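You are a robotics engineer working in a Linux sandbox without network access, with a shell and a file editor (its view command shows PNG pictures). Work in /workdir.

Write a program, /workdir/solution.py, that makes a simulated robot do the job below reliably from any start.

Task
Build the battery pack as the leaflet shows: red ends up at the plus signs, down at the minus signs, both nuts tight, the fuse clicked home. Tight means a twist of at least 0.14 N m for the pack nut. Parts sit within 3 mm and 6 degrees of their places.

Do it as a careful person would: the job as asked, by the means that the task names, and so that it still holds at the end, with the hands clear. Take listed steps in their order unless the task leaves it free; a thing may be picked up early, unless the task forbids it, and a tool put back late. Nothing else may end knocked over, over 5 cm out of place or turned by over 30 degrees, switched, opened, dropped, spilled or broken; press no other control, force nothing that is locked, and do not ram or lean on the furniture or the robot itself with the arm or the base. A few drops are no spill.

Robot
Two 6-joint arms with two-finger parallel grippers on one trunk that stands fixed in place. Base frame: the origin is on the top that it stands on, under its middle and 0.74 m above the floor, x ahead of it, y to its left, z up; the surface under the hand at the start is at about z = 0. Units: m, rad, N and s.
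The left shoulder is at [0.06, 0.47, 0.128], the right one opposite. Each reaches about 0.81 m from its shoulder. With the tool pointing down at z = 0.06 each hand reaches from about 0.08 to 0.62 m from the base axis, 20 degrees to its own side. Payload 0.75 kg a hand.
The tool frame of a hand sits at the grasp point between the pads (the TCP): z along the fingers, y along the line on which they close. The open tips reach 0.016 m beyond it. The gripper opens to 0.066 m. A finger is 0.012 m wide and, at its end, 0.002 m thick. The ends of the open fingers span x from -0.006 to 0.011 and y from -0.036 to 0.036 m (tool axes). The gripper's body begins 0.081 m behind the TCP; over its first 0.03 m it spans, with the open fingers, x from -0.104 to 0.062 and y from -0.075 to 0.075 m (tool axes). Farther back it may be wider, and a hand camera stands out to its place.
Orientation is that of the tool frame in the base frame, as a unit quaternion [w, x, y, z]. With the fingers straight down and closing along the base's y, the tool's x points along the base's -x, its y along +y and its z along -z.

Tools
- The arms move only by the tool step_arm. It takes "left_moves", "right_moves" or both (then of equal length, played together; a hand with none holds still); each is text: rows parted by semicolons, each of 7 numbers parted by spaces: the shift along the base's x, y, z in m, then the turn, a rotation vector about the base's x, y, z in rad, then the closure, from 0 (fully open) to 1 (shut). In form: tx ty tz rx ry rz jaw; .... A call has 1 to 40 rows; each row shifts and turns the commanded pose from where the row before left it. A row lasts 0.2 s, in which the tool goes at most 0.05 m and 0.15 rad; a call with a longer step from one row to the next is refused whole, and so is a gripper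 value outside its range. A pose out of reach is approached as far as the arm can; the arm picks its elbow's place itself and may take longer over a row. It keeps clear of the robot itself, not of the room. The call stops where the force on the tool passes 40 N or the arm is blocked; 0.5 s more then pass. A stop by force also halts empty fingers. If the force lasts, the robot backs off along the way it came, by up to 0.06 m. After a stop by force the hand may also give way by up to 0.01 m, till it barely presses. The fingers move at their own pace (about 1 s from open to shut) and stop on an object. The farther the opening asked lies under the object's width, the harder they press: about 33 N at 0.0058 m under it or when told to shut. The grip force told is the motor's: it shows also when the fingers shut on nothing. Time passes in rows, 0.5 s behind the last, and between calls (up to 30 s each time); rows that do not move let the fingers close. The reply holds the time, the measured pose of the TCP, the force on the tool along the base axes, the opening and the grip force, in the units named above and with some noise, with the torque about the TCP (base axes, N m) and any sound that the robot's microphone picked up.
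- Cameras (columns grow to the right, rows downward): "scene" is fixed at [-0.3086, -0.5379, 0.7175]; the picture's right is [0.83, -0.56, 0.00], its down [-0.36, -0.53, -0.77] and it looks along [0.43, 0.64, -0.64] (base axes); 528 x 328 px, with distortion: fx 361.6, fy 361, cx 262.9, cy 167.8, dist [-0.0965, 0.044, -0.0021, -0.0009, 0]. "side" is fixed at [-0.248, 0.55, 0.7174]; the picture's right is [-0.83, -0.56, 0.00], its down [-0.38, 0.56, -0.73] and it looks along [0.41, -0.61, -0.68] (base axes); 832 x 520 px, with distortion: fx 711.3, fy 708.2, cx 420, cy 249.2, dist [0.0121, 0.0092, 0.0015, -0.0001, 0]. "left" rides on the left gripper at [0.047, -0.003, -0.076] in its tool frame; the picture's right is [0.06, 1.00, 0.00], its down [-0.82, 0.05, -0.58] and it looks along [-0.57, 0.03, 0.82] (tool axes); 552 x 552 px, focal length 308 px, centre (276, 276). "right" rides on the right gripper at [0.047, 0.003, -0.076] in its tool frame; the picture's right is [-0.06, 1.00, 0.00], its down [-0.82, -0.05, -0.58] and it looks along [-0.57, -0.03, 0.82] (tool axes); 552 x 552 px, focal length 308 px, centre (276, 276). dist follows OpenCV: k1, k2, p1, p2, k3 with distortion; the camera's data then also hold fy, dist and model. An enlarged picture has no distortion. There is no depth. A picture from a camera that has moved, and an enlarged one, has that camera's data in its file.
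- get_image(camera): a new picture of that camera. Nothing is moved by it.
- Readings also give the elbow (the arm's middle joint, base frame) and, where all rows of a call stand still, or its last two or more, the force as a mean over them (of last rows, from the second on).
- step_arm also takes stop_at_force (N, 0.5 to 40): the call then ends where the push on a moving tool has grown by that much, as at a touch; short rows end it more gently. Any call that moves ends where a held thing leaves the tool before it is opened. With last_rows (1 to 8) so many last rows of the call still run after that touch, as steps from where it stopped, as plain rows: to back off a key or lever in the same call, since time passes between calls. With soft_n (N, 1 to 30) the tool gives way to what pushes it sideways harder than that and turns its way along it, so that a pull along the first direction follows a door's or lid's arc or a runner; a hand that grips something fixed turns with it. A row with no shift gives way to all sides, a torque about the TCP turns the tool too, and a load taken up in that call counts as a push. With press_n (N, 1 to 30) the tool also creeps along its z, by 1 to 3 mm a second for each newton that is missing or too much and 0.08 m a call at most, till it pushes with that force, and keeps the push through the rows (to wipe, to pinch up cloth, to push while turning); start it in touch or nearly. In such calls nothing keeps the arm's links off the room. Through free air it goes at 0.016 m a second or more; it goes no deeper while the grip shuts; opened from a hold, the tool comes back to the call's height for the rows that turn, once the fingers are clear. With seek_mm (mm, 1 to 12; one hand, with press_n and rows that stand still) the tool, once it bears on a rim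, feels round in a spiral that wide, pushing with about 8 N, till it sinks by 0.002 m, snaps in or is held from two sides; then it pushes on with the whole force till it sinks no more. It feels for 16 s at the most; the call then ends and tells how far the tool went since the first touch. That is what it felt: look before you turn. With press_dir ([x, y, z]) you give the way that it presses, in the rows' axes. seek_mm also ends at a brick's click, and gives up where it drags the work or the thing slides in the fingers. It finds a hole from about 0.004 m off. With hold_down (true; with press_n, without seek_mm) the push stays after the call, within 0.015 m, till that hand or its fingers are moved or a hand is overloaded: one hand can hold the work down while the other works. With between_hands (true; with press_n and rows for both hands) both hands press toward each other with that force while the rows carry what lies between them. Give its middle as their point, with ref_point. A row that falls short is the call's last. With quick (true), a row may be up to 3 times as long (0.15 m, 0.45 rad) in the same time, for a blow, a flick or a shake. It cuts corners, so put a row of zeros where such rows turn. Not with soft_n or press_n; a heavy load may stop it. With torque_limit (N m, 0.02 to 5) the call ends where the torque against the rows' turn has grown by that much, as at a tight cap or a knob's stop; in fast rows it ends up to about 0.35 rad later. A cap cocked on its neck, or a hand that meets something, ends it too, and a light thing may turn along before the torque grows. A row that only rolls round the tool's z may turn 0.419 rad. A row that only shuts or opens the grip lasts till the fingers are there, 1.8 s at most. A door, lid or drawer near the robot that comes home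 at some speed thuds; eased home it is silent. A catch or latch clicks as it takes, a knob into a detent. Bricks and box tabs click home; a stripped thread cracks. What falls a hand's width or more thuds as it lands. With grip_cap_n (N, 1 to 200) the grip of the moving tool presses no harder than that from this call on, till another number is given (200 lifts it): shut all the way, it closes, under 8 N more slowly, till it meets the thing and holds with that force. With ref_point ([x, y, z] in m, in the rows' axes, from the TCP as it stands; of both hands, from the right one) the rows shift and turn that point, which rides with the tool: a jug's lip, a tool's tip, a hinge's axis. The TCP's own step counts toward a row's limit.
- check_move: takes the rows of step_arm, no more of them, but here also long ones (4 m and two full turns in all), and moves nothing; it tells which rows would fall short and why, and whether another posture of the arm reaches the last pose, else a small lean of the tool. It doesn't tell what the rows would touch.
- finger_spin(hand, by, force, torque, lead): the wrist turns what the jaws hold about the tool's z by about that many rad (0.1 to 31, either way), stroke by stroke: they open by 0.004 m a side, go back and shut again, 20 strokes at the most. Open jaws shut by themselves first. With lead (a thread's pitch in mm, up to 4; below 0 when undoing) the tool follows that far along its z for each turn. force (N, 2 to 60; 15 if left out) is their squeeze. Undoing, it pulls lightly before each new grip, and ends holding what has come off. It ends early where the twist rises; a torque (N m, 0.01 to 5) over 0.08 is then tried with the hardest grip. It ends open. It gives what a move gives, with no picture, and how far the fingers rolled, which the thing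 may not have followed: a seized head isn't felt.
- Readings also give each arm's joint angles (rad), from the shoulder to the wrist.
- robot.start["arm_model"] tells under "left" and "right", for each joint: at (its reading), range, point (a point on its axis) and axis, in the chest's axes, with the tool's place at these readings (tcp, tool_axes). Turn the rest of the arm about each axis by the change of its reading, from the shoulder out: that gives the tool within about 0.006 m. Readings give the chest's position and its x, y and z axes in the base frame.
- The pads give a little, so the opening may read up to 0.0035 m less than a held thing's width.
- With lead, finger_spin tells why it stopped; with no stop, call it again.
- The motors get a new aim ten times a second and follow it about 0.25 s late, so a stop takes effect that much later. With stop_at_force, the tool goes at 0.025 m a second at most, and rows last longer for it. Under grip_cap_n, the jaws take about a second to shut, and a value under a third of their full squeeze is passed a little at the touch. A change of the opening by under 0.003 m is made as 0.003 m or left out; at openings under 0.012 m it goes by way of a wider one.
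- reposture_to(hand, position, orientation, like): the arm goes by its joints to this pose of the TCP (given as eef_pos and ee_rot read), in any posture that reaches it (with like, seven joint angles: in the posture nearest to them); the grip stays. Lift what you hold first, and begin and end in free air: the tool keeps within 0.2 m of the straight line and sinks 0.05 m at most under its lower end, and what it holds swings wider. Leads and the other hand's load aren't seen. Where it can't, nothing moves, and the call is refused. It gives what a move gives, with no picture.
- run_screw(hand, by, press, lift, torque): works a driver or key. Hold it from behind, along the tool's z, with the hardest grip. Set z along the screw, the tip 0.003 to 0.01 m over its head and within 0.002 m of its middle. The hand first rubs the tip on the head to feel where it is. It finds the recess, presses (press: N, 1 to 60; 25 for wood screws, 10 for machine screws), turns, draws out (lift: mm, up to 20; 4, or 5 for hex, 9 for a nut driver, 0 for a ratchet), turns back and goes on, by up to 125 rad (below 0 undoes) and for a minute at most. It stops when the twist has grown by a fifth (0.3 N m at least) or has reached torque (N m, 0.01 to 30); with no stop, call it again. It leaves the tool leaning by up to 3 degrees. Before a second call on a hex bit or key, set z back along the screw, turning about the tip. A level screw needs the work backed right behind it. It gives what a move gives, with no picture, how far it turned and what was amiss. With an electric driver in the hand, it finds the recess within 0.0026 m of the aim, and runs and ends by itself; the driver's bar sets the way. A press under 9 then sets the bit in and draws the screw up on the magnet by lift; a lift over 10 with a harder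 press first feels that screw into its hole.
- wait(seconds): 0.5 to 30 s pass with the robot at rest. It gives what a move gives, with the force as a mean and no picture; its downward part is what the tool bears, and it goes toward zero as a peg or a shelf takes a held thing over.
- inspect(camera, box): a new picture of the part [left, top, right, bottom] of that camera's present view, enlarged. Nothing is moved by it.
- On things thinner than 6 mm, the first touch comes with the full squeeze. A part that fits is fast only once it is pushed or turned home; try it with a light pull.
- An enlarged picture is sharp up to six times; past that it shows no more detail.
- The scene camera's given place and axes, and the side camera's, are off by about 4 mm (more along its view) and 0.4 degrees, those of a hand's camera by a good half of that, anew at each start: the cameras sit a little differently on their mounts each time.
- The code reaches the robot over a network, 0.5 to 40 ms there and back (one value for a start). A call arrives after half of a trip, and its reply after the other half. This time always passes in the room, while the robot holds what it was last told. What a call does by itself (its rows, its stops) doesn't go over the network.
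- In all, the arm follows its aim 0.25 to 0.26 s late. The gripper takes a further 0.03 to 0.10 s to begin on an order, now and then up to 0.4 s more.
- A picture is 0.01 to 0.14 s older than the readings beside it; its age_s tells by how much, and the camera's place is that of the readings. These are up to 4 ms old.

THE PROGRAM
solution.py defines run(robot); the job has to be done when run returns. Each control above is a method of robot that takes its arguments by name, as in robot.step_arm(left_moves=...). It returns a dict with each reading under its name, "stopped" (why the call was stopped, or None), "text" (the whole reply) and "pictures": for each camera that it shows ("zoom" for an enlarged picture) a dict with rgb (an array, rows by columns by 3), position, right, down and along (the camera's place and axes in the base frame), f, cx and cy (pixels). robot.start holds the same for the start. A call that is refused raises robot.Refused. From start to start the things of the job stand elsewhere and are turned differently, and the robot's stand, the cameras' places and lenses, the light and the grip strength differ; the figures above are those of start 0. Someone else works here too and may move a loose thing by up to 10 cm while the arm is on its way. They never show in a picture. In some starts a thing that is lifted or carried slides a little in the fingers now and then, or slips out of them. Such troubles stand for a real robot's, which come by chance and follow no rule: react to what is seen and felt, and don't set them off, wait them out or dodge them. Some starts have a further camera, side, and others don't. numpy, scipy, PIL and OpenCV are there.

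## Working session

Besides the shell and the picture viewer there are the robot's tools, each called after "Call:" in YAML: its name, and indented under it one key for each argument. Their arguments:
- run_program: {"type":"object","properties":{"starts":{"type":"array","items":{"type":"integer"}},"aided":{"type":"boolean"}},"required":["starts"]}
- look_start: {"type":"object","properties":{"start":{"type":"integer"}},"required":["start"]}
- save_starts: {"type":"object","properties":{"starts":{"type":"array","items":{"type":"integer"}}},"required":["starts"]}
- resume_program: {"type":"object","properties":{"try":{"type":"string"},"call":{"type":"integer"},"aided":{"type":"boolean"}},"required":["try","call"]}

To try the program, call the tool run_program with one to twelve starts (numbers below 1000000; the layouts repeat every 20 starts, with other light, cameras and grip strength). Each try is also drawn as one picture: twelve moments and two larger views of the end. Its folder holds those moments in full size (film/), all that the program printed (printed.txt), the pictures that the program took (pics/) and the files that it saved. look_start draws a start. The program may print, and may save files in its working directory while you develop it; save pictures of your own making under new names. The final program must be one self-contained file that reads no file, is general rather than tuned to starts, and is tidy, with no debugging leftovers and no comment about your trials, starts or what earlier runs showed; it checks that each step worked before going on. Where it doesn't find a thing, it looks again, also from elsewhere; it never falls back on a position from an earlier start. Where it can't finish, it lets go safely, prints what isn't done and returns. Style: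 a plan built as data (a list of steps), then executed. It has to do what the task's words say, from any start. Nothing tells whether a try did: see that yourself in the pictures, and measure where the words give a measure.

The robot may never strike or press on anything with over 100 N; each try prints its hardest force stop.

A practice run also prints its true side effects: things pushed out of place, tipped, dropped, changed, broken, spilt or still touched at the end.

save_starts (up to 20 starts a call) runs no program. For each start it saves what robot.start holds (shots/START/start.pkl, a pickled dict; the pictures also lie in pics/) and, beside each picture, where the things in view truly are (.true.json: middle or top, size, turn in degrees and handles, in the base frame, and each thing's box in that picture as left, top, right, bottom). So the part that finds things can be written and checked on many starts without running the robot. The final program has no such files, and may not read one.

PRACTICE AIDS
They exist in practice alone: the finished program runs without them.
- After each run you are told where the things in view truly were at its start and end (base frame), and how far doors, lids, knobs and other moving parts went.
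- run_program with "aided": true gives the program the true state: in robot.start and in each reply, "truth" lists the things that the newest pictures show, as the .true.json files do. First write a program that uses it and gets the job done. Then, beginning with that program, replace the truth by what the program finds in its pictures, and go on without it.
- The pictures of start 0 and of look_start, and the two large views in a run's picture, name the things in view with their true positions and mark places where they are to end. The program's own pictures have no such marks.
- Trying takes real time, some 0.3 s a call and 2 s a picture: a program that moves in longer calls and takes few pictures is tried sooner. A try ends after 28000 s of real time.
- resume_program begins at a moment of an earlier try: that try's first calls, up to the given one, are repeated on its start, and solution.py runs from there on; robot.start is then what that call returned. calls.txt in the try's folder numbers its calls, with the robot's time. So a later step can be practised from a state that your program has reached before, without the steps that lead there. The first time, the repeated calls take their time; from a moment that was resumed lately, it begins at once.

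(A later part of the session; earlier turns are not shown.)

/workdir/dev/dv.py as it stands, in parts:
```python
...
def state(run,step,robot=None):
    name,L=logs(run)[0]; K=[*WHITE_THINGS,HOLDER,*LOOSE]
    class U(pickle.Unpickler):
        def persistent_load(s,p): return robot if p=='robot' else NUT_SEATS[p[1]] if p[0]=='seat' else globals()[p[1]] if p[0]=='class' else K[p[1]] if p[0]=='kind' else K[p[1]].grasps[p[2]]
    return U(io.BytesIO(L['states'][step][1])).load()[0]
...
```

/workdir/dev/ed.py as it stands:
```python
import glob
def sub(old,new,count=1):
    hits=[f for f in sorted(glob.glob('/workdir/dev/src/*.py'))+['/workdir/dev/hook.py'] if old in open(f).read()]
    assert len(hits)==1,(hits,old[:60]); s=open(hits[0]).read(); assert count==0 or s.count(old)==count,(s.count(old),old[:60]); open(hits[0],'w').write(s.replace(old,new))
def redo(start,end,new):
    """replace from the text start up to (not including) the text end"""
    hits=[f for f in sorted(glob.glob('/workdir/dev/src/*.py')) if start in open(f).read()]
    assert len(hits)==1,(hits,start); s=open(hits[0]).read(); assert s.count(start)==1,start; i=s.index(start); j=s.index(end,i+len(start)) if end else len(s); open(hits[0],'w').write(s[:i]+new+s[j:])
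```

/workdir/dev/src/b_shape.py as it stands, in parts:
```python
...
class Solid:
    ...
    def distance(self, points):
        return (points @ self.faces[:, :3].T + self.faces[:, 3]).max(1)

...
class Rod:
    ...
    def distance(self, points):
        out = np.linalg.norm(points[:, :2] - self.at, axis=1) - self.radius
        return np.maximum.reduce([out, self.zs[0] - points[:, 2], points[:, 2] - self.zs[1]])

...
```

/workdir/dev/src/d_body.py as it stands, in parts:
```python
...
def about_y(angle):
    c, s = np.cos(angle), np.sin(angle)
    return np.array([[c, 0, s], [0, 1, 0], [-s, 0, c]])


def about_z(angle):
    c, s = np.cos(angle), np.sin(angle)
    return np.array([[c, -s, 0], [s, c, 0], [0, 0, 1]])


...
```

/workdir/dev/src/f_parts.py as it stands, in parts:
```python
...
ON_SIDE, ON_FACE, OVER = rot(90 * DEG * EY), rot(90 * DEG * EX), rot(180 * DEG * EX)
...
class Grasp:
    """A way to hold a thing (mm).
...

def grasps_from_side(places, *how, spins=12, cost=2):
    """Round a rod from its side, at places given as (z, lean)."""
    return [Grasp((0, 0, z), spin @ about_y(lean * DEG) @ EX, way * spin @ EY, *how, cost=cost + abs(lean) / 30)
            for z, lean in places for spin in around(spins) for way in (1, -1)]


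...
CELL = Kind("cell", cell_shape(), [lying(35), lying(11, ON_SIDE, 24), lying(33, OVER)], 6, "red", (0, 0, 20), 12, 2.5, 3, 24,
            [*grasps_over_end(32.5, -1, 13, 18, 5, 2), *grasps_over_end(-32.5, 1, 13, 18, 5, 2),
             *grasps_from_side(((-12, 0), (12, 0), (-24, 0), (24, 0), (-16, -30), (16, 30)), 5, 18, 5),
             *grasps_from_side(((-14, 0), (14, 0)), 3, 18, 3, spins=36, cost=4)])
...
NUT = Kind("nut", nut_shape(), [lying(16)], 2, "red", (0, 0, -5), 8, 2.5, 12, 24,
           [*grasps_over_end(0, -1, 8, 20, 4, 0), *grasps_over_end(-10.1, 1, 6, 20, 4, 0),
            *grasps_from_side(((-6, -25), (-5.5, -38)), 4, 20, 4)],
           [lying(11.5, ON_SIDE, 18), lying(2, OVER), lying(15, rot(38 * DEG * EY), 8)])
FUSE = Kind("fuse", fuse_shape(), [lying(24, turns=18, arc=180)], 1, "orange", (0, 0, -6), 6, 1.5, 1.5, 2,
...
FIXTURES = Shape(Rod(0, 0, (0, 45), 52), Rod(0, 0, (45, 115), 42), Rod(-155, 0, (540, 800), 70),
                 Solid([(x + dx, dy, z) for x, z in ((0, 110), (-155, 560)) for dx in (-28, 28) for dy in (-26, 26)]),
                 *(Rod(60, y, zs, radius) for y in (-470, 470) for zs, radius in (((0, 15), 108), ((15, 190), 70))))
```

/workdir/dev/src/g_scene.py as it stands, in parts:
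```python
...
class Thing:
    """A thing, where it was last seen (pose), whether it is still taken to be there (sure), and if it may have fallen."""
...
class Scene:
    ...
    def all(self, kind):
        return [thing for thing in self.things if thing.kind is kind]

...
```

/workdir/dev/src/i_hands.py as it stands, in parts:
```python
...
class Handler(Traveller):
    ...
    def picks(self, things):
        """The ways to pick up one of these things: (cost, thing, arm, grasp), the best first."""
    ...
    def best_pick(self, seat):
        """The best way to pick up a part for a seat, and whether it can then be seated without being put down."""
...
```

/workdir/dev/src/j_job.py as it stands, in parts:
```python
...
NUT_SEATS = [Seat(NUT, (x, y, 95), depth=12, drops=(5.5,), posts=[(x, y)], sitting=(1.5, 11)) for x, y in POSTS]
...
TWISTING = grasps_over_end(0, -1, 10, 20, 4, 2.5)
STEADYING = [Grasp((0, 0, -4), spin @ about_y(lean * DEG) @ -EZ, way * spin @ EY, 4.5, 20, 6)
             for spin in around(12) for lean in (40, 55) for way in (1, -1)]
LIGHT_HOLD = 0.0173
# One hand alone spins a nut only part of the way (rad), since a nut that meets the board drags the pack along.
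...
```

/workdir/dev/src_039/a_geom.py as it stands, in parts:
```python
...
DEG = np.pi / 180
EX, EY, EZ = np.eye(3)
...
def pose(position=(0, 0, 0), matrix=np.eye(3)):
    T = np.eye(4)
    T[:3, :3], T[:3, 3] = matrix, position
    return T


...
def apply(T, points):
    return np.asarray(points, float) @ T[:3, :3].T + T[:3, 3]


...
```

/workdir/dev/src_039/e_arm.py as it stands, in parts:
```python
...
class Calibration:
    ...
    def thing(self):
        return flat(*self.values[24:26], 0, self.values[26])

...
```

```bash
cd /workdir/runs; for b in 037 039 040; do echo $b; cat ${b}_*/trace.txt | grep "in hand nut" | awk '{for(i=1;i<=NF;i++) if($i=="nut"){print $(i+1), $(i+2)}}' | sort -n | awk '{a[NR]=$1"/"$2} END{for(i=1;i<=10;i++) printf "%s ",a[i]; print "| median",a[int(NR/2)],NR}'; done; grep -v "steer\| try\|>>\|stroke\|  sight nut" 040_start300/trace.txt | sed -n '/==== step 13/,/==== step 14/p' | cut -c1-200 | head -70
```

```text
037
0.52/26 0.538/28 0.538/28 0.538/28 0.538/28 0.549/28 0.551/27 0.558/29 0.558/29 0.558/29 | median 0.88/44 87
039
0.531/26 0.531/26 0.531/26 0.538/28 0.542/26 0.551/27 0.558/29 0.577/30 0.596/31 0.612/30 | median 0.878/43 86
040
0.434/23 0.458/22 0.51/25 0.521/25 0.529/27 0.542/26 0.549/28 0.551/27 0.592/29 0.592/29 | median 0.882/45 82
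[444   746] ==== step 13 put on the second nut
[446   749]   examine nut 0.749 [114.98 -86.49   9.16] [-0. -0.  1.] [('ck nut', [116, -86, 7], 69.0, 180), ('ck nut', [158, 55, 90], 153.0, 0)]
[446   749] pick nut right [114.98 -86.49   9.16] yaw -98.383
[452   763]   closed on nut right 0.018 [ 0.06  0.11 -0.37 -0.02 -0.15 -0.02]
[455   770]   in hand nut 0.592 29 off [-0.24 -0.07  1.27 -0.03 -0.12 -0.  ] 0.018
[456   770]   sight holder 0.713 285 moved [-0.78 -1.1   0.14 -0.01  0.55 -0.12] [149.19   2.89  -0.07]
[457   770]   guide 0.844 27 [ 0.34 -0.59 -0.   -0.   -0.    0.  ]
[459   772]   in hand nut 0.755 37 off [-0.8   0.    0.41 -0.1   4.29  0.  ] 0.018
[460   772]   sight holder 0.669 291 moved [ 0.28  0.19 -0.17 -0.07  0.04  0.02] [149.48   3.08  -0.24]
[461   772]   guide 0.719 23 [ 0.43 -0.46 -0.    0.    0.   -0.  ]
[461   772]   views differ [ 0.46  0.2  -0.11 -0.07  0.03  0.02]
[466   780]   over [ 0.19 -0.24  0.44  0.   -0.07 -0.11]
[468   782]   entered [ 0.02 -0.75 -0.46  0.19  0.01  0.22]
[469   783]   down 0.005 [ 0.12 -0.45  0.57 -0.02 -0.11  0.25]
[470   783]   in hand nut 0.735 36 off [ 0.54  0.04 -1.62 -0.08  2.66  0.01] 0.018
[470   783]   held at [-0.56 -0.62  6.71 -2.36  1.45 -0.28]
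[474   788]   sight holder 0.706 245 moved [ 0.5   0.05  0.15 -0.07 -0.42 -0.1 ] [149.98   3.13  -0.09]
[474   788]   seated [-0.54 -0.51 -2.35  0.31  1.57 -0.  ]
[474   788] TROUBLE the nut does not sit
[486   804]   surveyed [(True, array([193.7 , 120.63,  15.34]), array([-0.09, -0.66,  0.74]))] [('ck nut', [142, -48, 89], -27.0, 180), ('ck nut', [158, 55, 90], 153.0, 0)]
[488   820]   surveyed [(True, array([193.7 , 120.63,  15.34]), array([-0.09, -0.66,  0.74]))] [('ck nut', [142, -48, 89], -27.0, 180), ('ck nut', [158, 55, 90], 153.0, 0)]
[491   826]   sight holder 0.754 306 moved [ 1.22  0.77  0.89 -0.23  0.2   0.01] [150.07   3.22   0.11]
[491   826]   seated [-1.08 -0.12 -0.32  0.61  0.35 -0.  ]
[494   832]   examine nut None [193.7  120.63  15.34] [-0.09 -0.66  0.74] [('ck nut', [142, -48, 89], -27.0, 180), ('ck nut', [158, 55, 90], 153.0, 0)]
[494   832] TROUBLE the nut is not where it was
[506   848]   surveyed [(True, array([194.16, 120.66,  15.25]), array([-0.04, -0.66,  0.75]))] [('ck nut', [142, -48, 89], -27.0, 180), ('ck nut', [158, 55, 90], 153.0, 0)]
[508   864]   surveyed [(True, array([194.16, 120.66,  15.25]), array([-0.04, -0.66,  0.75]))] [('ck nut', [142, -48, 89], -27.0, 180), ('ck nut', [158, 55, 90], 153.0, 0)]
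[508   864] holder to [190. -20.] -142.648 from [148.97   2.05] -97.648
[508   864] pick holder left [148.97   2.05  -1.01] yaw 82.352
[511   871]   sight holder 0.649 218 moved [1.42 1.65 0.5  0.03 0.06 0.07] [150.39   3.7   -0.51]
[516   879]   closed on holder left 0.052 [ 0.4  -0.16  0.08 -0.09  0.02 -0.01]
[522   890]   sight holder 0.703 244 moved [-0.28 -0.59 -0.26  0.21 -0.03 -0.17] [189.72 -20.59  -0.26]
[525   897]   sight holder 0.853 332 moved [ 0.21 -0.4   0.07 -0.21  0.23  0.07] [189.93 -20.99  -0.2 ]
[525   897]   seated [-0.57 -0.17  0.82  0.92  1.17 -0.01]
[528   903]   examine nut None [194.16 120.66  15.25] [-0.04 -0.66  0.75] [('ck nut', [147, -52, 89], -71.0, 180), ('ck nut', [231, 10, 90], 108.0, 0)]
[528   903] TROUBLE the nut is not where it was
[567   981]   surveyed [(True, array([147.38, -52.6 ,  83.02]), array([ 0., -0., -1.]))] [('ck nut', [147, -52, 89], -71.0, 180), ('ck nut', [231, 10, 90], 108.0, 0)]
[569  1005]   sight holder 0.857 294 moved [ 1.36  0.55 -0.31  0.15 -0.05  0.15] [189.75 -21.2   -0.1 ]
[569  1005]   seated [-1.06  0.33  0.73 -0.21  0.29  0.  ]
[571  1007]   examine nut 0.762 [146.72 -53.07  94.56] [0. 0. 1.] [('ck nut', [147, -52, 89], -71.0, 180), ('ck nut', [231, 10, 90], 108.0, 0)]
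[571  1007] pick nut right [146.72 -53.07  94.56] yaw -60.0
[579  1020]   closed on nut right 0.018 [ 0.2  -0.34  0.43  0.35 -0.09 -0.08]
[582  1026]   in hand nut 0.694 34 off [ 1.39  0.04  0.29  0.15 -3.83 -0.  ] 0.018
[583  1026]   sight holder 0.883 316 moved [ 0.19  0.88 -0.19  0.01 -0.25  0.01] [189.94 -20.32  -0.3 ]
[584  1026]   guide 0.906 29 [ 0.61 -0.39 -0.   -0.    0.    0.  ]
[586  1028]   in hand nut 0.66 33 off [-0.07 -0.02  0.18  0.03 -0.59  0.  ] 0.018
[587  1028]   sight holder 0.846 225 moved [-0.29  0.61  0.07  0.11  0.02  0.07] [189.65 -19.71  -0.23]
[588  1028]   guide 1.0 32 [ 0.7  -0.51  0.    0.    0.   -0.  ]
[588  1028]   views differ [-0.36  0.42  0.03  0.11  0.02  0.07]
[599  1041]   over [0.02 0.08 0.62 0.11 0.21 0.14]
[601  1044]   entered [-0.31 -0.02 -0.34 -0.03  0.38 -0.  ]
[602  1045]   down 0.005 [-0.04  0.87  0.29  0.17  0.16  0.09]
[603  1045]   in hand nut 0.458 22 off [-0.34 -0.05  0.63 -0.02 -1.73 -0.01] 0.018
[603  1045] TROUBLE the nut is not seen in the fingers
[615  1066]   surveyed [(True, array([  66.34, -180.21,  292.34]), array([-0.08,  0.  ,  1.  ]))] [('ck nut', [66, -179, 288], 166.0, 172), ('ck nut', [231, 10, 90], 108.0, 0)]
[615  1066] aside nut [   0.   -180.     12.85]
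[621  1079]   examine nut 0.839 [  -0.26 -180.71    2.64] [-0.    0.01 -1.  ] [('ck nut', [-1, -179, 7], 166.0, 180), ('ck nut', [231, 10, 90], 108.0, 0)]
[624  1088]   sight holder 0.794 312 moved [ 1.5   0.92 -0.35  0.13 -0.02  0.03] [189.66 -21.27  -0.27]
[626  1093]   examine nut 0.839 [  -0.31 -180.6     2.61] [-0.    0.01 -1.  ] [('ck nut', [-1, -179, 7], 166.0, 180), ('ck nut', [231, 10, 90], 108.0, 0)]
[626  1093] pick nut right [  -0.31 -180.6     2.61] yaw -44.999
[632  1102]   closed on nut right 0.019 [-0.08  0.41  0.58  0.23  0.52  0.02]
[633  1104] hand over [249.89  -7.52 170.34] [-0.01  1.    0.01] [ 53.93  15.17 125.74 136.53  59.88  -4.28] [ 52.8   13.61 128.13 135.97  60.45  70.49]
[641  1126]   closed on nut left 0.018 [-1.17 -0.43 -0.42  0.02  0.03 -0.25]
[646  1142]   in hand nut 0.898 44 off [-1.03  0.07  3.44 -0.17 -0.01 -0.  ] 0.018
[647  1142]   sight holder 0.548 183 moved [ 0.3   0.62  1.24 -0.3  -0.56 -0.23] [189.95 -20.65   0.97]
[648  1142]   guide 0.969 31 [ 0.02 -0.03  0.    0.    0.   -0.  ]
[650  1145]   in hand nut 0.529 27 off [ 0.04 -0.16  2.22 -0.1  -0.23 -0.  ] 0.018
[651  1145]   sight holder 0.716 247 moved [-0.23  0.62 -1.76  0.37  0.4   0.42] [189.72 -20.03  -0.79]
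[652  1145]   guide 0.719 23 [ 0.6  -0.45 -0.    0.    0.   -0.  ]
[652  1145]   views differ [-0.06 -0.33 -1.67  0.37  0.4   0.42]
```

```bash
cd /workdir/dev; cat t71.py; cat src/c_fit.py | sed -n 60,169p
```

```text
from dv import *
V=[]
for run,label,lo,hi in eval(sys.argv[1]):
    V+=[v for v in kept(run,label) if lo<=v.n<=hi]
K={k.name:k for k in (HOLDER,*LOOSE)}; out=[]
for v in V:
    im=v.rgb.astype(np.uint8)[:,:,::-1].copy(); w=int(sys.argv[3]) if len(sys.argv)>3 else 380; k=w/im.shape[0]; im=cv2.resize(im,(w,w),interpolation=cv2.INTER_AREA)
    for T,(P,px,n,f) in v.rec['items']:
        for p,ff in zip(px,f): cv2.circle(im,tuple(((p+.5)*k*16-8).astype(int)),12,(0,255,255) if abs(ff)<1 else (255,0,255),-1,cv2.LINE_AA,4)
    for c,t in(((0,0,0),3),((0,255,255),1)): cv2.putText(im,f"{v.name[4:]} {v.n} {v.label}",(3,14),0,.5,c,t)
    out.append(im)
cols=int(sys.argv[2]) if len(sys.argv)>2 else 5
while len(out)%cols: out.append(0*out[0])
cv2.imwrite('t.png',np.vstack([np.hstack(out[i:i+cols]) for i in range(0,len(out),cols)]))
        """The shape's visible edge points: in its own frame, in the picture, outward normals, paints."""
        rows = shape.edges(apply(inv(T), self.camera[:3, 3]))
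        rows = rows[self.shows(apply(T, rows[:, :3]))]
        pixels, ahead, inside = (self.project(apply(T, rows[:, :3] + 1e-4 * step))
                                 for step in (0, rows[:, 3:6], rows[:, 6:9]))
        normals = (ahead - pixels)[:, ::-1] * (1, -1)
        normals /= np.maximum(np.linalg.norm(normals, axis=1, keepdims=True), 1e-9)
        normals *= np.where(np.sum(normals * (inside - pixels), axis=1) > 0, -1, 1)[:, None]
        return rows[:, :3], pixels, normals, rows[:, 9:]

    def exposure(self, shape, T):
        """The share of the shape's edges that this picture would show."""
        rows = shape.edges(apply(inv(T), self.camera[:3, 3]))
        return float(np.mean(self.shows(apply(T, rows[:, :3])))) if len(rows) else 0.0


def contrast(step, paints):
    """How well colour steps (inside less outside; points by tries by rgb) agree with the paints."""
    plain = 0.4 * np.sqrt(np.einsum("ntc,ntc->nt", step, step))
    return np.where(np.any(paints, axis=1)[:, None], (step @ paints[:, :, None].astype(np.float32))[..., 0], plain)


def find_edges(view, shape, T, reach):
    """For each visible edge point, how far out along its normal the edge is seen (pixels), or nan."""
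    points, pixels, normals, paints = view.outline(shape, T)
    if not len(points):
        return points, pixels, normals, np.zeros(0)
    offsets = np.arange(-reach - 1, reach + 1.01, 0.5)
    profile = view.sample(pixels[:, None] + offsets[None, :, None] * normals[:, None])
    score, offsets = contrast(profile[:, :-4] - profile[:, 4:], paints), offsets[2:-2]
    peaks = (score[:, 1:-1] >= score[:, :-2]) & (score[:, 1:-1] > score[:, 2:]) & (score[:, 1:-1] > 9)
    liking = peaks * np.sqrt(np.abs(score[:, 1:-1])) * np.exp(-0.5 * (offsets[1:-1] / reach) ** 2)
    best, rows = liking.argmax(1) + 1, np.arange(len(points))
    before, top, after = (score[rows, best + k] for k in (-1, 0, 1))
    found = offsets[best] + 0.25 * (before - after) / np.minimum(before - 2 * top + after, -1e-6)
    return points, pixels, normals, np.where(peaks.any(1), found, np.nan)


def snap(view, shape, guesses, reach, across=EZ):
    """Slide each guessed pose by up to reach, square to across, to where its edges match; the best come first."""
    flats = swing(EZ, across)[:, :2].T
    span = reach * view.scale(guesses[0][:3, 3])
    steps = int(np.clip(span / 1.5, 2, 14))
    slides = np.array([pair for pair in itertools.product(range(-steps, steps + 1), repeat=2)
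                       if np.hypot(*pair) <= steps]) @ flats * reach / steps
    stride = round(max(1.5, span / steps) * 2) / 2
    ranked = []
    for T in guesses:
        points, _, normals, paints = view.outline(shape, T)
        if len(points) < 12:
            continue
        some = slice(None, None, max(1, len(points) // 120))
        pixels, out = view.project(apply(T, points[some])[:, None] + slides), stride * normals[some, None]
        step = view.sample(pixels - out, 0.6 * stride) - view.sample(pixels + out, 0.6 * stride)
        score = np.clip(contrast(step, paints[some]), -10, 35).mean(0) * len(points) / (len(points) + 15)
        score *= 1 - 0.15 * np.sum(slides ** 2, axis=1) / reach ** 2
        ranked.append((score.max(), shifted(T, slides[score.argmax()])))
    return [T for _, T in sorted(ranked, key=lambda pair: -pair[0])]


class Fit:
    """A fitted pose, the share and number of edge points that agree, and what they tell (information)."""

    def __init__(self, T, share=0.0, count=0, information=np.zeros((6, 6))):
        self.pose, self.share, self.count, self.information = T, share, count, information

    @property
    def merit(self):
        return self.share * self.count / (self.count + 8)

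    @property
    def evidence(self):
        return self.share * self.count


def best_of(fits):
    return max(fits, key=lambda found: found.merit, default=Fit(np.eye(4)))


def fit(view, shape, T, spread, prior=None, reaches=(6, 4, 3, 2, 2), axes=np.eye(3)):
    """Fit the shape's pose; spread is how far it may be from prior, along (mm) and about (degrees) the axes."""
    prior = T if prior is None else prior
    to_axes = np.kron(np.eye(2), axes.T @ prior[:3, :3]) / (np.array(spread) * np.repeat([MM, DEG], 3))[:, None]
    stiffness = to_axes.T @ to_axes
    for reach in reaches:
        points, pixels, normals, gaps = find_edges(view, shape, T, reach)
        total, seen = len(gaps), np.isfinite(gaps)
        if seen.sum() < 8:
            return Fit(T)
        points, pixels, normals, gaps = points[seen], pixels[seen], normals[seen], gaps[seen]
        moved = points + 1e-6 * np.concatenate([np.eye(3)[:, None] + 0 * points, np.cross(np.eye(3)[:, None], points)])
        slopes = 1e6 * np.sum((view.project(apply(T, moved)) - pixels) * normals, axis=2).T
        away, step = six_of(inv(prior) @ T), np.zeros(6)
        for scale in np.geomspace(reach, max(0.7, reach / 4), 5):
            weights = 1 / (1 + ((gaps - slopes @ step) / scale) ** 2) ** 2
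            information = slopes.T @ (weights[:, None] * slopes)
            step = np.linalg.solve(information + stiffness, slopes.T @ (weights * gaps) - stiffness @ away)
        T = T @ nudge(step)
    agree = int(np.sum(np.abs(gaps - slopes @ step) < max(1.0, 0.25 * MM * view.scale(T[:3, 3]))))
    return Fit(T, agree / total, agree, information)


def polish(view, shape, found, spread, prior, tilts):
    """Try the fit again from poses tilted by each of these angles, since a steep view tells little of the tilt."""
    for tilt in tilts:
        middle = pose(apply(found.pose, shape.middle * (1, 1, 0.6)))
        turns = [pose(matrix=rot(tilt * DEG * np.array([np.cos(way), np.sin(way), 0]))) for way in np.arange(6) * 60 * DEG]
        found = best_of([found] + [fit(view, shape, middle @ turn @ inv(middle) @ found.pose, spread, prior, (5, 3, 2, 2))
                                   for turn in turns])
    return found
```

```bash
cd /workdir/dev; python t71.py "[('040_start305','in hand nut',380,600),('040_start300','in hand nut|examine',445,660)]" 5 330
```

```text
(no output)
```

View /workdir/dev/t.png

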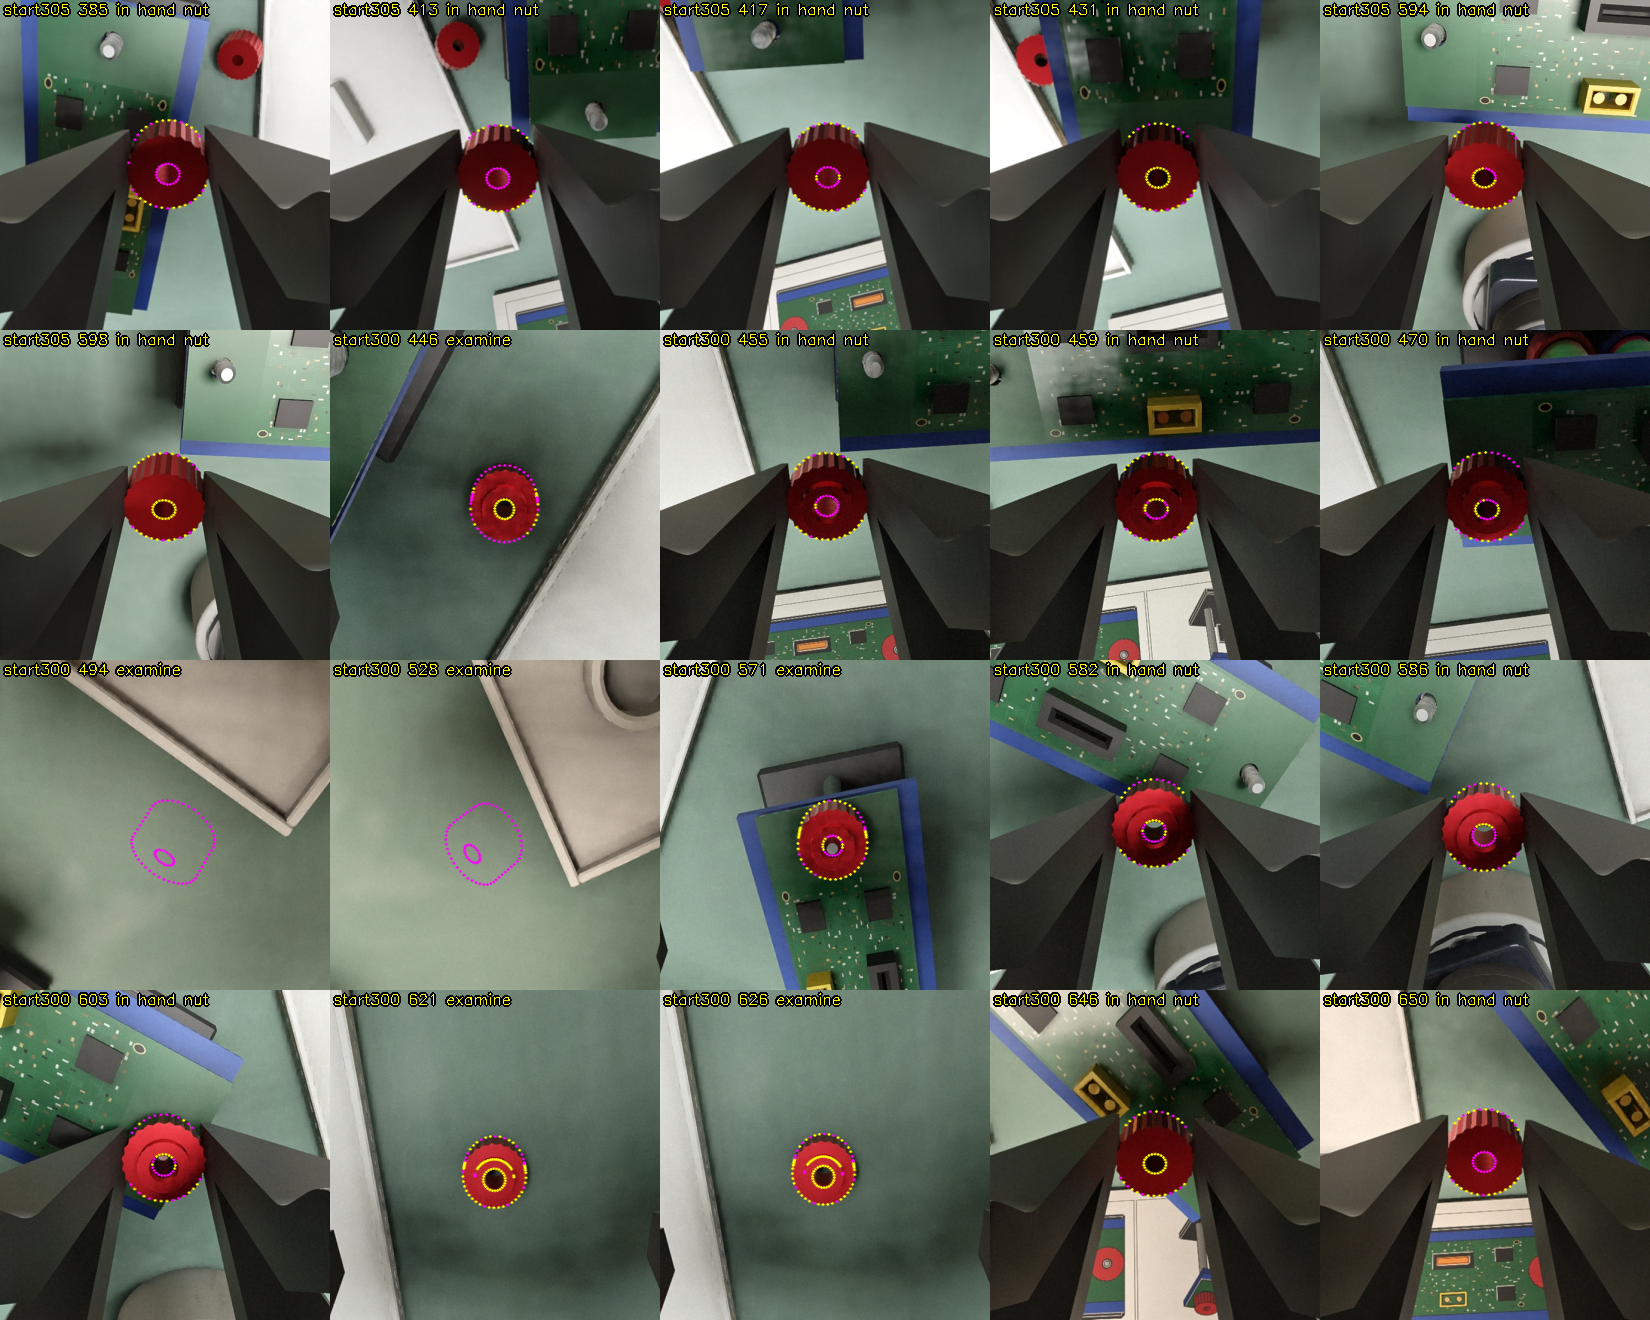

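```bash
cd /workdir/runs; grep -v "steer\| try\|stroke\|  sight nut" 040_start318/trace.txt | awk '/does not reach/{c=1} {a[NR]=$0} c&&!s{s=NR} END{for(i=s-14;i<s+42;i++) print a[i]}' | cut -c1-230
```

```text
[194   366]   sight cell 0.828 101 moved [-1.73  0.17  1.32 -0.08 -0.02 -1.34] [112.64  13.12 167.06]
[201   375]   closed on cell right 0.017 [ 1.96  0.01 -1.77  0.53  0.07 -0.17]
[206   391]   in hand cell 0.957 88 off [-0.61 -0.41  2.05  1.11 -0.26 -0.01] 0.017
[207   391]   sight holder 0.882 353 moved [-0.43 -0.45  0.49 -0.1  -0.13  0.21] [219.7   30.27   0.8 ]
[209   393]   in hand cell 0.913 84 off [-0.    0.01 -0.01 -0.01 -0.   -0.  ] 0.017
[210   393]   sight holder 0.84 335 moved [-0.   -0.11  0.07  0.04  0.06  0.05] [219.7   30.16   0.88]
[210   393]   views differ [ 0.03 -0.13  0.08  0.04  0.06  0.05]
[218   404]   over [-0.61  0.05 -0.14 -0.12  0.34 -0.03]
[220   406]   entered [-2.07 -4.71 -6.85 -1.45  0.7   0.12]
[224   415]   in hand cell 0.948 92 off [ 2.73  0.18 -0.55 -0.35  5.68  0.01] 0.017
[225   415]   sight holder 0.89 371 moved [ 0.09  1.34 -0.26  0.04 -0.01 -0.08] [219.79  31.5    0.62]
[227   416]   in hand cell 0.948 92 off [-0.02  0.01 -0.    0.01 -0.08 -0.  ] 0.017
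[228   416]   sight holder 0.85 390 moved [-0.26 -0.4  -0.28 -0.03 -0.02 -0.01] [219.53  31.09   0.34]
[228   416]   views differ [-0.27 -0.38 -0.28 -0.03 -0.02 -0.01]
[228   416] TROUBLE the right arm does not reach
[239   434]   surveyed [(True, array([293.64,  64.56,   9.88]), array([0.98, 0.19, 0.  ])), (True, array([  69.04, -180.17,  264.31]), array([-0.1, -0. , -1. ]))] [('holder', [212, 29, 47], 164.0, 0), ('k cell', [62, -182, 263], 6
[242   458]   in hand cell 0.959 93 off [ 0.03  0.04 -0.12 -0.13  0.04  0.03] 0.017
[243   458]   sight holder 0.868 342 moved [ 1.58 -0.95  0.58 -0.31  0.08  0.03] [219.88  30.47   0.48]
[245   460]   in hand cell 0.948 92 off [ 0.01  0.   -0.02 -0.   -0.01  0.  ] 0.017
[246   460]   sight holder 0.782 308 moved [-0.34 -0.5   0.06 -0.01  0.04  0.05] [219.53  29.97   0.53]
[246   460]   views differ [-0.33 -0.49  0.05 -0.01  0.04  0.05]
[250   466]   over [-0.13 -0.5  -0.48 -0.24 -0.09 -0.19]
[252   469]   entered [ 0.02 -0.98 -2.   -0.54  0.03 -0.05]
[253   470]   down 0.0 [ 0.42  0.49 -0.33 -0.22  0.04  0.08]
[254   470]   in hand cell 0.939 31 off [-0.04 -0.18 -0.03  0.31 -0.19 -0.07] 0.017
[254   470]   held at [ 0.89  0.71 -0.26  0.41  0.    0.07]
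[258   475]   sight holder 0.822 301 moved [-0.18 -0.19  0.11  0.03 -0.01 -0.07] [219.36  29.77   0.65]
[258   475]   sight cell 0.778 70 moved [ 1.54  3.87 -3.21  4.95 -2.09  0.01] [224.18  45.38  39.39]
[258   475]   seated [ 1.54  3.87 -3.21  4.95 -2.09  0.01]
[258   475] TROUBLE the cell does not sit
[270   492]   surveyed [(True, array([293.28,  64.47,   9.89]), array([ 0.98,  0.18, -0.  ])), (False, array([224.18,  45.38,  39.39]), array([ 0.04,  0.08, -1.  ]))] [('holder', [212, 29, 47], 164.0, 0), ('k cell', [216, 40, 42],
[272   510]   sight holder 0.789 300 moved [ 1.54 -1.46  0.67  0.2   0.33  0.05] [219.12  29.32   0.83]
[272   510]   sight cell 0.705 67 moved [ 0.36 -1.6   2.47 -1.24 -1.66 -0.  ] [222.9   39.12  45.34]
[272   510]   seated [ 0.36 -1.6   2.47 -1.24 -1.66 -0.  ]
[275   515]   sight holder 0.793 315 moved [ 0.55 -0.34  0.44 -0.04 -0.02  0.04] [219.67  28.99   1.27]
[275   515]   sight cell 0.846 66 moved [ 0.42  0.02 -0.54  0.21 -1.03 -0.  ] [223.48  40.43  42.75]
[275   515]   seated [ 0.42  0.02 -0.54  0.21 -1.03 -0.  ]
[275   515] ==== step 7 put in a cell of the front row
[277   517]   examine cell 0.664 [297.18  63.06   8.8 ] [ 0.98  0.2  -0.  ] [('holder', [212, 29, 47], 164.0, 0), ('k cell', [216, 40, 42], 138.0, 180), ('k cell', [266, 287, 37], -17.0, 0), ('k cell', [209, 17, 42], 154.0, 0), ('
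[277   517] pick cell left [272.19 288.95  34.13] yaw 135.002
[279   524]   sight cell 0.641 84 moved [-2.53 -0.6   1.95 -0.31 -0.04 -0.  ] [269.65 288.35  36.08]
[283   530]   closed on cell left 0.017 [-0.2   0.89 -0.54  0.11 -0.05 -0.02]
[286   535]   in hand cell 1.0 93 off [-0.6   0.25 -0.07 -0.09  0.08  0.  ] 0.017
[287   535]   sight holder 0.871 257 moved [-0.28  1.15 -0.34 -0.04 -0.16 -0.09] [219.39  30.14   0.93]
[289   537]   in hand cell 0.967 89 off [ 0.02 -0.01 -0.1  -0.01 -0.04  0.  ] 0.017
[290   537]   sight holder 0.823 274 moved [ 0.37  0.3   0.39  0.04 -0.04  0.04] [219.76  30.44   1.32]
[290   537]   views differ [ 0.34  0.29  0.41  0.04 -0.04  0.04]
[295   544]   over [-0.11  0.49 -1.16  0.04 -0.13  0.03]
[297   547]   entered [-0.03  1.19 -0.31  0.42  0.01 -0.09]
[298   549]   down 0.003 [ 0.49  0.07 -0.9   0.36  0.18 -0.05]
[299   549]   in hand cell 0.779 53 off [-0.01 -0.01 -0.14  0.04 -0.23  0.  ] 0.017
[299   549]   held at [-0.56  0.1   3.67 -0.39 -0.36  0.02]
[303   553]   sight holder 0.842 294 moved [-0.41 -0.42 -0.44 -0.08  0.11  0.07] [219.35  30.02   0.88]
[303   553]   sight cell 0.647 66 moved [ 0.31  0.66 -0.14  0.39 -0.97 -0.  ] [246.1   35.71  42.68]
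[303   553]   seated [ 0.31  0.66 -0.14  0.39 -0.97 -0.  ]
[303   553] ==== step 8 put in a cell of the front row
```

```bash
cd /workdir/runs; grep -v "steer\| try\|stroke\|  sight nut" 040_start308/trace.txt | awk '/TROUBLE/{c=1} {a[NR]=$0} c&&!s{s=NR} END{for(i=s-4;i<s+34;i++) print a[i]}' | cut -c1-330
```

```text
[192   339]   seated [-0.83 -0.66  1.41  0.44 -0.16 -0.  ]
[192   339] ==== step 7 put in a cell of the front row
[192   339] pick cell left [207.98 253.7   35.11] yaw 119.991
[195   345]   sight cell 0.394 52 moved [-1.4  -3.12  0.54  0.38  1.2   3.32] [206.58 250.58  35.66]
[195   345] TROUBLE the cell is not where it was
[207   360]   surveyed [(True, array([207.89, 253.45,  35.27]), array([-0.07, -0.04,  1.  ])), (True, array([117.38, 265.62,  35.13]), array([ 0.03, -0.03,  1.  ]))] [('holder', [191, -7, 47], -20.0, 0), ('k cell', [195, 5, 42], 44.0, 0), ('k cell', [187, -18, 42], 76.0, 180), ('k cell', [218, -3, 42], -25.0, 180), ('k cell', [2
[210   370]   sight holder 0.823 306 moved [ 0.72 -1.31  1.99 -0.5   0.13  0.02] [189.7   -7.08   2.13]
[210   370]   sight cell 0.545 48 moved [ 1.38 10.14  7.39 -2.5  -0.62  0.02] [164.64  -0.2   51.65]
[210   370]   seated [ 1.38 10.14  7.39 -2.5  -0.62  0.02]
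[210   370] pick cell left [207.89 253.45  35.27] yaw 120.001
[213   378]   sight cell 0.402 53 moved [-1.69 -2.62  0.91  0.6   1.31  4.26] [206.2  250.83  36.19]
[213   378] TROUBLE the cell is not where it was
[225   393]   surveyed [(True, array([205.43, 252.16,  34.87]), array([-0., -0.,  1.])), (True, array([117.64, 265.24,  34.73]), array([ 0.01, -0.02,  1.  ]))] [('holder', [191, -7, 47], -20.0, 0), ('k cell', [195, 5, 42], 44.0, 0), ('k cell', [187, -18, 42], 76.0, 180), ('k cell', [218, -3, 42], -25.0, 180), ('k cell', [212, 25
[228   416]   sight holder 0.85 363 moved [ 1.08 -2.4   1.9  -0.56  0.18 -0.01] [189.7   -7.2    1.99]
[228   416]   sight cell 0.545 66 moved [-3.6   5.84  7.11 -2.63 -1.05  0.02] [159.71  -4.55  51.26]
[228   416]   seated [-3.6   5.84  7.11 -2.63 -1.05  0.02]
[231   422]   examine cell 0.502 [204.7  249.5   35.29] [ 0.01 -0.01  1.  ] [('holder', [191, -7, 47], -20.0, 0), ('k cell', [195, 5, 42], 44.0, 0), ('k cell', [187, -18, 42], 76.0, 180), ('k cell', [218, -3, 42], -25.0, 180), ('k cell', [212, 251, 37], -85.0, 0), ('k cell', [173, 14, 42], 148.0, 180), ('k cell', [125, 265, 37],
[231   422] pick cell left [204.7  249.5   35.29] yaw 119.999
[233   426]   sight cell 0.573 75 moved [ 0.23  0.35  0.96  0.38  0.06 -0.09] [204.94 249.84  36.25]
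[237   432]   closed on cell left 0.017 [ 0.42 -0.24 -0.73 -0.19 -0.16  0.15]
[239   435] FORCED SLIP cell [204.39 229.98 100.52]
[241   437] TROUBLE the cell slipped out of the fingers
[280   515]   surveyed [(True, array([165.77,  -7.52,  62.4 ]), array([0., 0., 1.])), (True, array([115.25, 262.05,  33.84]), array([ 0.  , -0.01,  1.  ]))] [('holder', [191, -7, 47], -20.0, 0), ('k cell', [195, 5, 42], 44.0, 0), ('k cell', [187, -18, 42], 76.0, 180), ('k cell', [218, -3, 42], -25.0, 180), ('k cell', [170, 189, 
[282   550]   sight holder 0.78 263 moved [ 3.06 -2.32  1.97 -0.66 -0.02 -0.07] [191.71  -7.57   1.96]
[282   550]   sight cell 0.675 56 moved [10.56 -7.69  6.92  3.24  1.18 -0.02] [175.74 -18.32  50.96]
[282   550]   seated [10.56 -7.69  6.92  3.24  1.18 -0.02]
[284   552]   examine cell None [165.77  -7.52  62.4 ] [0. 0. 1.] [('holder', [191, -7, 47], -20.0, 0), ('k cell', [195, 5, 42], 44.0, 0), ('k cell', [187, -18, 42], 76.0, 180), ('k cell', [218, -3, 42], -25.0, 180), ('k cell', [170, 189, 13], -169.0, 90), ('k cell', [173, 14, 42], 148.0, 180), ('k cell', [125, 265, 37], -41.0, 
[284   552] TROUBLE the cell is not where it was
[297   575]   surveyed [(True, array([116.8 , 265.52,  35.34]), array([ 0.03, -0.03,  1.  ])), (True, array([164.28, 189.74,  10.72]), array([ 0.25, -0.97, -0.07]))] [('holder', [191, -7, 47], -20.0, 0), ('k cell', [195, 5, 42], 44.0, 0), ('k cell', [187, -18, 42], 76.0, 180), ('k cell', [218, -3, 42], -25.0, 180), ('k cell', [1
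[300   596]   sight holder 0.829 355 moved [ 0.76 -2.13  1.89 -0.59  0.21 -0.1 ] [189.52  -7.4    1.92]
[300   596]   sight cell 0.873 48 moved [-2.58  4.7   7.24 -4.75 -1.9   0.07] [160.58  -5.88  51.34]
[300   596]   seated [-2.58  4.7   7.24 -4.75 -1.9   0.07]
[303   603]   examine cell 0.619 [117.78 262.35  36.78] [-0. -0.  1.] [('holder', [191, -7, 47], -20.0, 0), ('k cell', [195, 5, 42], 44.0, 0), ('k cell', [187, -18, 42], 76.0, 180), ('k cell', [218, -3, 42], -25.0, 180), ('k cell', [170, 189, 13], -169.0, 90), ('k cell', [173, 14, 42], 148.0, 180), ('k cell', [125, 265, 37], -41
[305   607]   examine cell 0.724 [164.39 186.03  11.48] [ 0.22 -0.98 -0.  ] [('holder', [191, -7, 47], -20.0, 0), ('k cell', [195, 5, 42], 44.0, 0), ('k cell', [187, -18, 42], 76.0, 180), ('k cell', [218, -3, 42], -25.0, 180), ('k cell', [170, 189, 13], -169.0, 90), ('k cell', [173, 14, 42], 148.0, 180), ('k cell', [125, 265, 37
[305   607] pick cell left [117.78 262.35  36.78] yaw 105.0
[307   611]   sight cell 0.641 84 moved [-0.14  0.2  -0.3   0.49  0.26  0.06] [117.64 262.55  36.48]
[311   616]   closed on cell left 0.017 [ 0.09 -0.62 -0.19 -0.03 -0.39  0.08]
[314   622]   in hand cell 1.0 92 off [-0.83  0.27  0.01  0.01 -0.09  0.  ] 0.017
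```

```bash
cd /workdir/dev; cat x_isin.py; grep -A7 -m2 -i "probe\|ISIN" ../runs/039_start3/trace.txt | grep -v "steer\| try" | cut -c1-160 | head -30; python t71.py "[('040_start308','sight cell',190,305),('040_start318','sight cell',256,276)]" 6 300
```

```text
# test is_in on each seat when it is empty and when it is filled, without bookkeeping
_fetch0, _build0 = Handler.fetch, Handler.build_in
def _probe(self, seat, label):
    saved = [(t, t.pose, t.sure) for t in self.scene.things if t is not self.holder]; misses = list(self.scene.misses)
    _LOG['probing'] = True
    try: r = self.is_in(seat)
    except Trouble as e: r = e; self.holder.sure = True
    _LOG['probing'] = False
    for t, p, s in saved: t.pose, t.sure = p, s
    self.scene.misses = misses
    trace('ISIN', label, seat.kind.name, r)
def _fetch(self, seat):
    if not self.mishaps and not any(a.load for a in self.arms): _probe(self, seat, 'empty')
    return _fetch0(self, seat)
def _build(self, thing, seat):
    if _LOG.get('probing'): return
    _probe(self, seat, 'filled')
    _build0(self, thing, seat)
Handler.fetch, Handler.build_in = _fetch, _build
[ 47    90] ISIN empty cell False
[ 47    90] pick cell left [228.87 152.13  33.81] yaw 119.848
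[ 49    93]   sight cell 0.614 81 moved [-2.43 -0.1   2.5   0.05  0.65 -0.06] [226.44 152.03  36.31]
[ 54   100]   closed on cell left 0.017 [-0.71  0.13  0.18 -0.52  0.25  0.16]
[ 57   106]   in hand cell 0.959 93 off [-0.68 -0.29  0.83  0.06 -0.01  0.  ] 0.017
[ 58   106]   sight holder 0.934 470 moved [-0.03  1.57 -0.19 -0.01 -0.04  0.07] [191.21  11.32  -0.43]
--
[115   168] ISIN filled cell True
[115   168] ==== step 4 put in a cell of the back row
[118   176]   sight holder 0.915 411 moved [-1.01 -0.96 -0.88  0.39 -0.44 -0.07] [190.23  11.13  -1.52]
[118   176]   sight cell 0.496 58 moved [-4.01  0.06  3.68 -0.34 -0.   -0.  ] [193.   -14.96  44.04]
[118   176]   seated [-4.01  0.06  3.68 -0.34 -0.   -0.  ]
[118   176] ISIN empty cell False
[118   176] pick cell left [266.88 184.17  34.64] yaw 120.002
[121   184]   sight cell 0.659 87 moved [-1.37 -0.99  0.95 -0.85  0.11  0.13] [265.51 183.19  35.58]
```

View /workdir/dev/t.png

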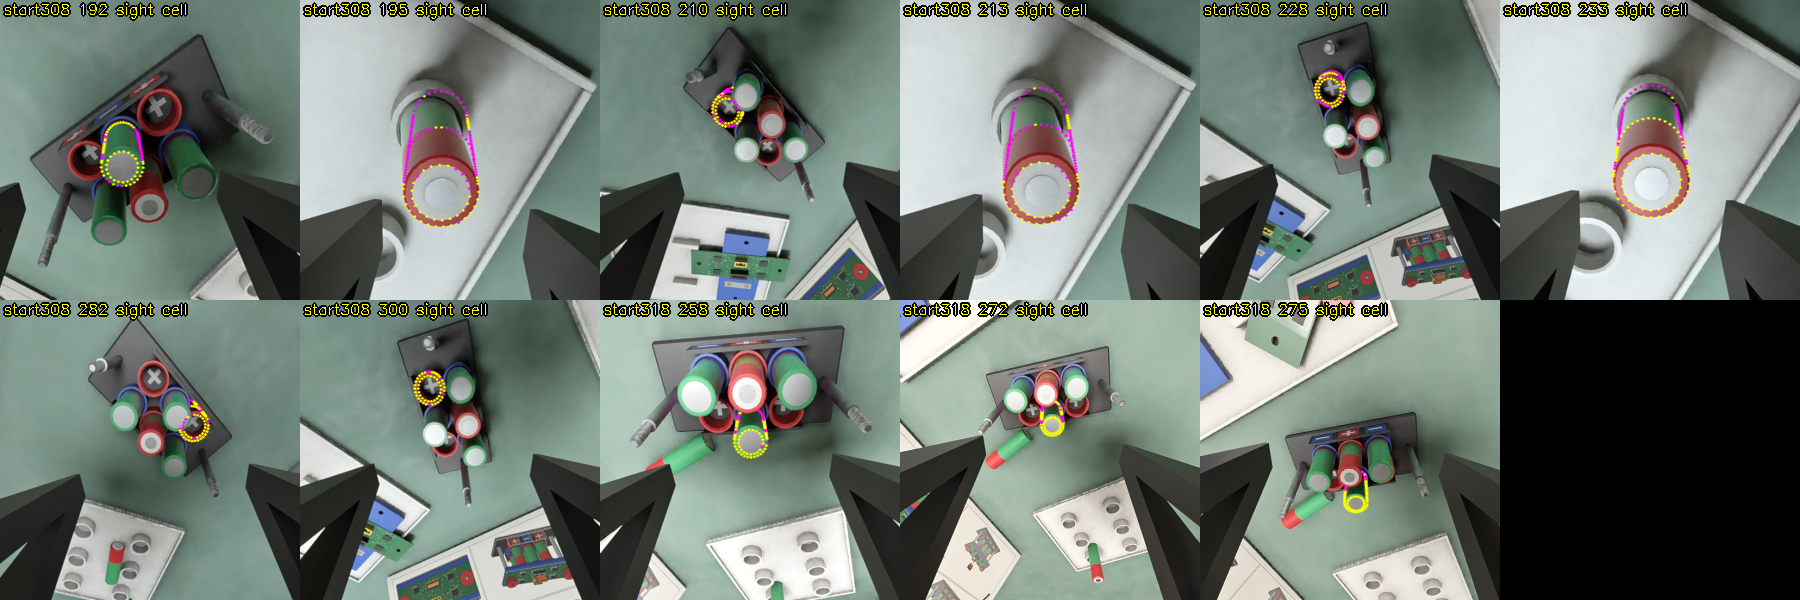

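```bash
cd /workdir/dev; cat > e32.py <<'E'
from ed import *
sub('''def grasps_from_side(''','''def grasps_leaning(z, way, leans, *how, **options):
    return [Grasp((0, 0, z), spin @ about_y(side * lean * DEG) @ (way * EZ), spin @ EY, *how, **options)
            for spin in around(12) for lean in leans for side in (1, -1)]


def grasps_from_side(''')
sub('''            *grasps_from_side(((-6, -25), (-5.5, -38)), 4, 20, 4)],
''','''            *grasps_from_side(((-6, -25), (-5.5, -38)), 4, 20, 4),
            *grasps_leaning(-4, -1, [28], 4.5, 20, 4, cost=4), *grasps_leaning(-6.5, 1, [28], 2.5, 20, 4, cost=4)],
''')
sub('''STEADYING = [Grasp((0, 0, -4), spin @ about_y(lean * DEG) @ -EZ, way * spin @ EY, 4.5, 20, 6)
             for spin in around(12) for lean in (40, 55) for way in (1, -1)]
''','''STEADYING = grasps_leaning(-4, -1, (40, 55), 4.5, 20, 6)
''')
E
python e32.py; cat > t105.py <<'E'
from dv import *
import time
J=state('040_start304',13); J.mishaps=1
nut=J.scene.all(NUT)[0]; nut.sure=nut.fallen=True
def test(kind,thing,seat,Rs,z):
  for R in Rs:
    rows=[]
    for x in (0.0,0.03,0.06,0.075,0.09,0.11):
        row=''
        for y in np.arange(-0.12,0.121,0.02):
            thing.pose=pose((x,y,z),R)
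            if FIXTURES.distance(apply(thing.pose,kind.skin)).min()<-0.002: row+=' #'; continue
            p=J.picks([thing]); row+=' '+('.' if not p else 'o' if p[0][3].cost<4 else 'L')
        rows.append(row)
    print('\n'.join(rows)); print()
test(NUT,nut,None,[np.eye(3)],0.0145); test(NUT,nut,None,[OVER],0.002)
c=Thing(CELL); c.sure=c.fallen=True; test(CELL,c,None,[ON_SIDE,about_z(90*DEG)@ON_SIDE],0.0105)
nut.pose=pose((0.0913,-0.0244,0.0026),OVER); t=time.time(); w,f=J.best_pick(NUT_SEATS[1]); print(w[1].side,w[2].cost,(nut.pose@w[2].pose)[:3,2],f,time.time()-t)
nut.pose=pose((0.0913,-0.0244,0.015)); t=time.time(); w,f=J.best_pick(NUT_SEATS[1]); print(w[1].side,w[2].cost,(nut.pose@w[2].pose)[:3,2],f,time.time()-t)
E
python t105.py
```

```text
 o L L . # # # # # . L L o
 o L L L # # # # # L L L o
 o o L L L . . . L L L o o
 o o o L L L L L L L o o o
 o o o o L L L . L o o o o
 o o o o o o o o o o o o o

 o L L . # # # # # . L L o
 o L L L # # # # # L L L o
 o o L L L L . L L L L o o
 o o o L L L L L L L o o o
 o o o o L L L . L o o o o
 o o o o o o o o o o o o o

 o L L . # # # # # . L L o
 o o o o # # # # # o o o o
 o o o o # # # # # L o o o
 o o o o L # # # L o o o o
 o o o o o o o o o o o L o
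 o o o o o o o o o o o o o

 L L # # # # # # # # # L L
 L L L # # # # # # # L L L
 L L L L L o . . . L L L L
 o o o L L . L L . L o o o
 o o o L L . . . . L o o o
 o o o o L L . L L o o o o

right 4 [-0.23  0.41 -0.88] True 0.6706721782684326
right 4 [-0.23  0.41 -0.88] True 0.35413479804992676
```

```bash
cd /workdir/dev; cat > t106.py <<'E'
from dv import *
import time
J=state('040_start304',13); J.mishaps=2
c=Thing(CELL); c.sure=c.fallen=True
base=list(CELL.grasps)
def test():
    for r in (0.061,0.066,0.072,0.08,0.09,0.1,0.11):
        row=''
        for a in range(-100,101,10):
            c.pose=pose((r*np.cos(a*DEG),r*np.sin(a*DEG),0.0105),about_z((a+90)*DEG)@ON_SIDE)
            p=J.picks([c]); row+=' '+('.' if not p else str(int(p[0][3].cost)))
        print(r,'\t',row)
    print()
test()
CELL.grasps=base+grasps_from_side(((-26,-42),(26,42),(-26,-25),(26,25)),4,18,3,spins=24,cost=5); test()
E
python t106.py
```

```text
0.061 	  . . . . . . . . . . . . . . . . . . . . .
0.066 	  4 . . 2 4 4 4 4 4 4 . . 2 4 4 4 4 2 . . 4
0.072 	  4 4 4 2 4 4 4 4 4 4 4 4 4 4 4 4 4 2 4 4 4
0.08 	  4 4 4 4 4 4 4 4 4 4 . . 4 4 4 4 4 4 4 4 4
0.09 	  4 4 4 4 4 4 4 4 4 4 . . . 4 4 4 4 4 4 4 4
0.1 	  4 4 4 4 4 4 4 4 4 . . . . 4 4 4 4 4 4 4 4
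0.11 	  4 4 4 4 4 4 4 4 4 4 . 3 4 4 4 4 4 4 4 4 4

0.061 	  6 6 6 6 6 6 6 . 5 6 5 6 6 . 6 6 6 6 6 6 6
0.066 	  4 5 5 6 4 4 4 4 4 4 5 6 6 4 4 4 4 6 6 5 4
0.072 	  4 5 5 5 4 4 4 4 4 4 4 5 6 4 4 4 4 5 6 5 4
0.08 	  4 4 4 4 4 4 4 4 4 4 5 5 4 4 4 4 4 4 4 4 4
0.09 	  4 4 4 4 4 4 4 4 4 4 6 5 6 4 4 4 4 4 4 4 4
0.1 	  4 4 4 4 4 4 4 4 4 6 6 5 6 4 4 4 4 4 4 4 4
0.11 	  4 4 4 4 4 4 4 4 4 4 6 5 4 4 4 4 4 4 4 4 4
```

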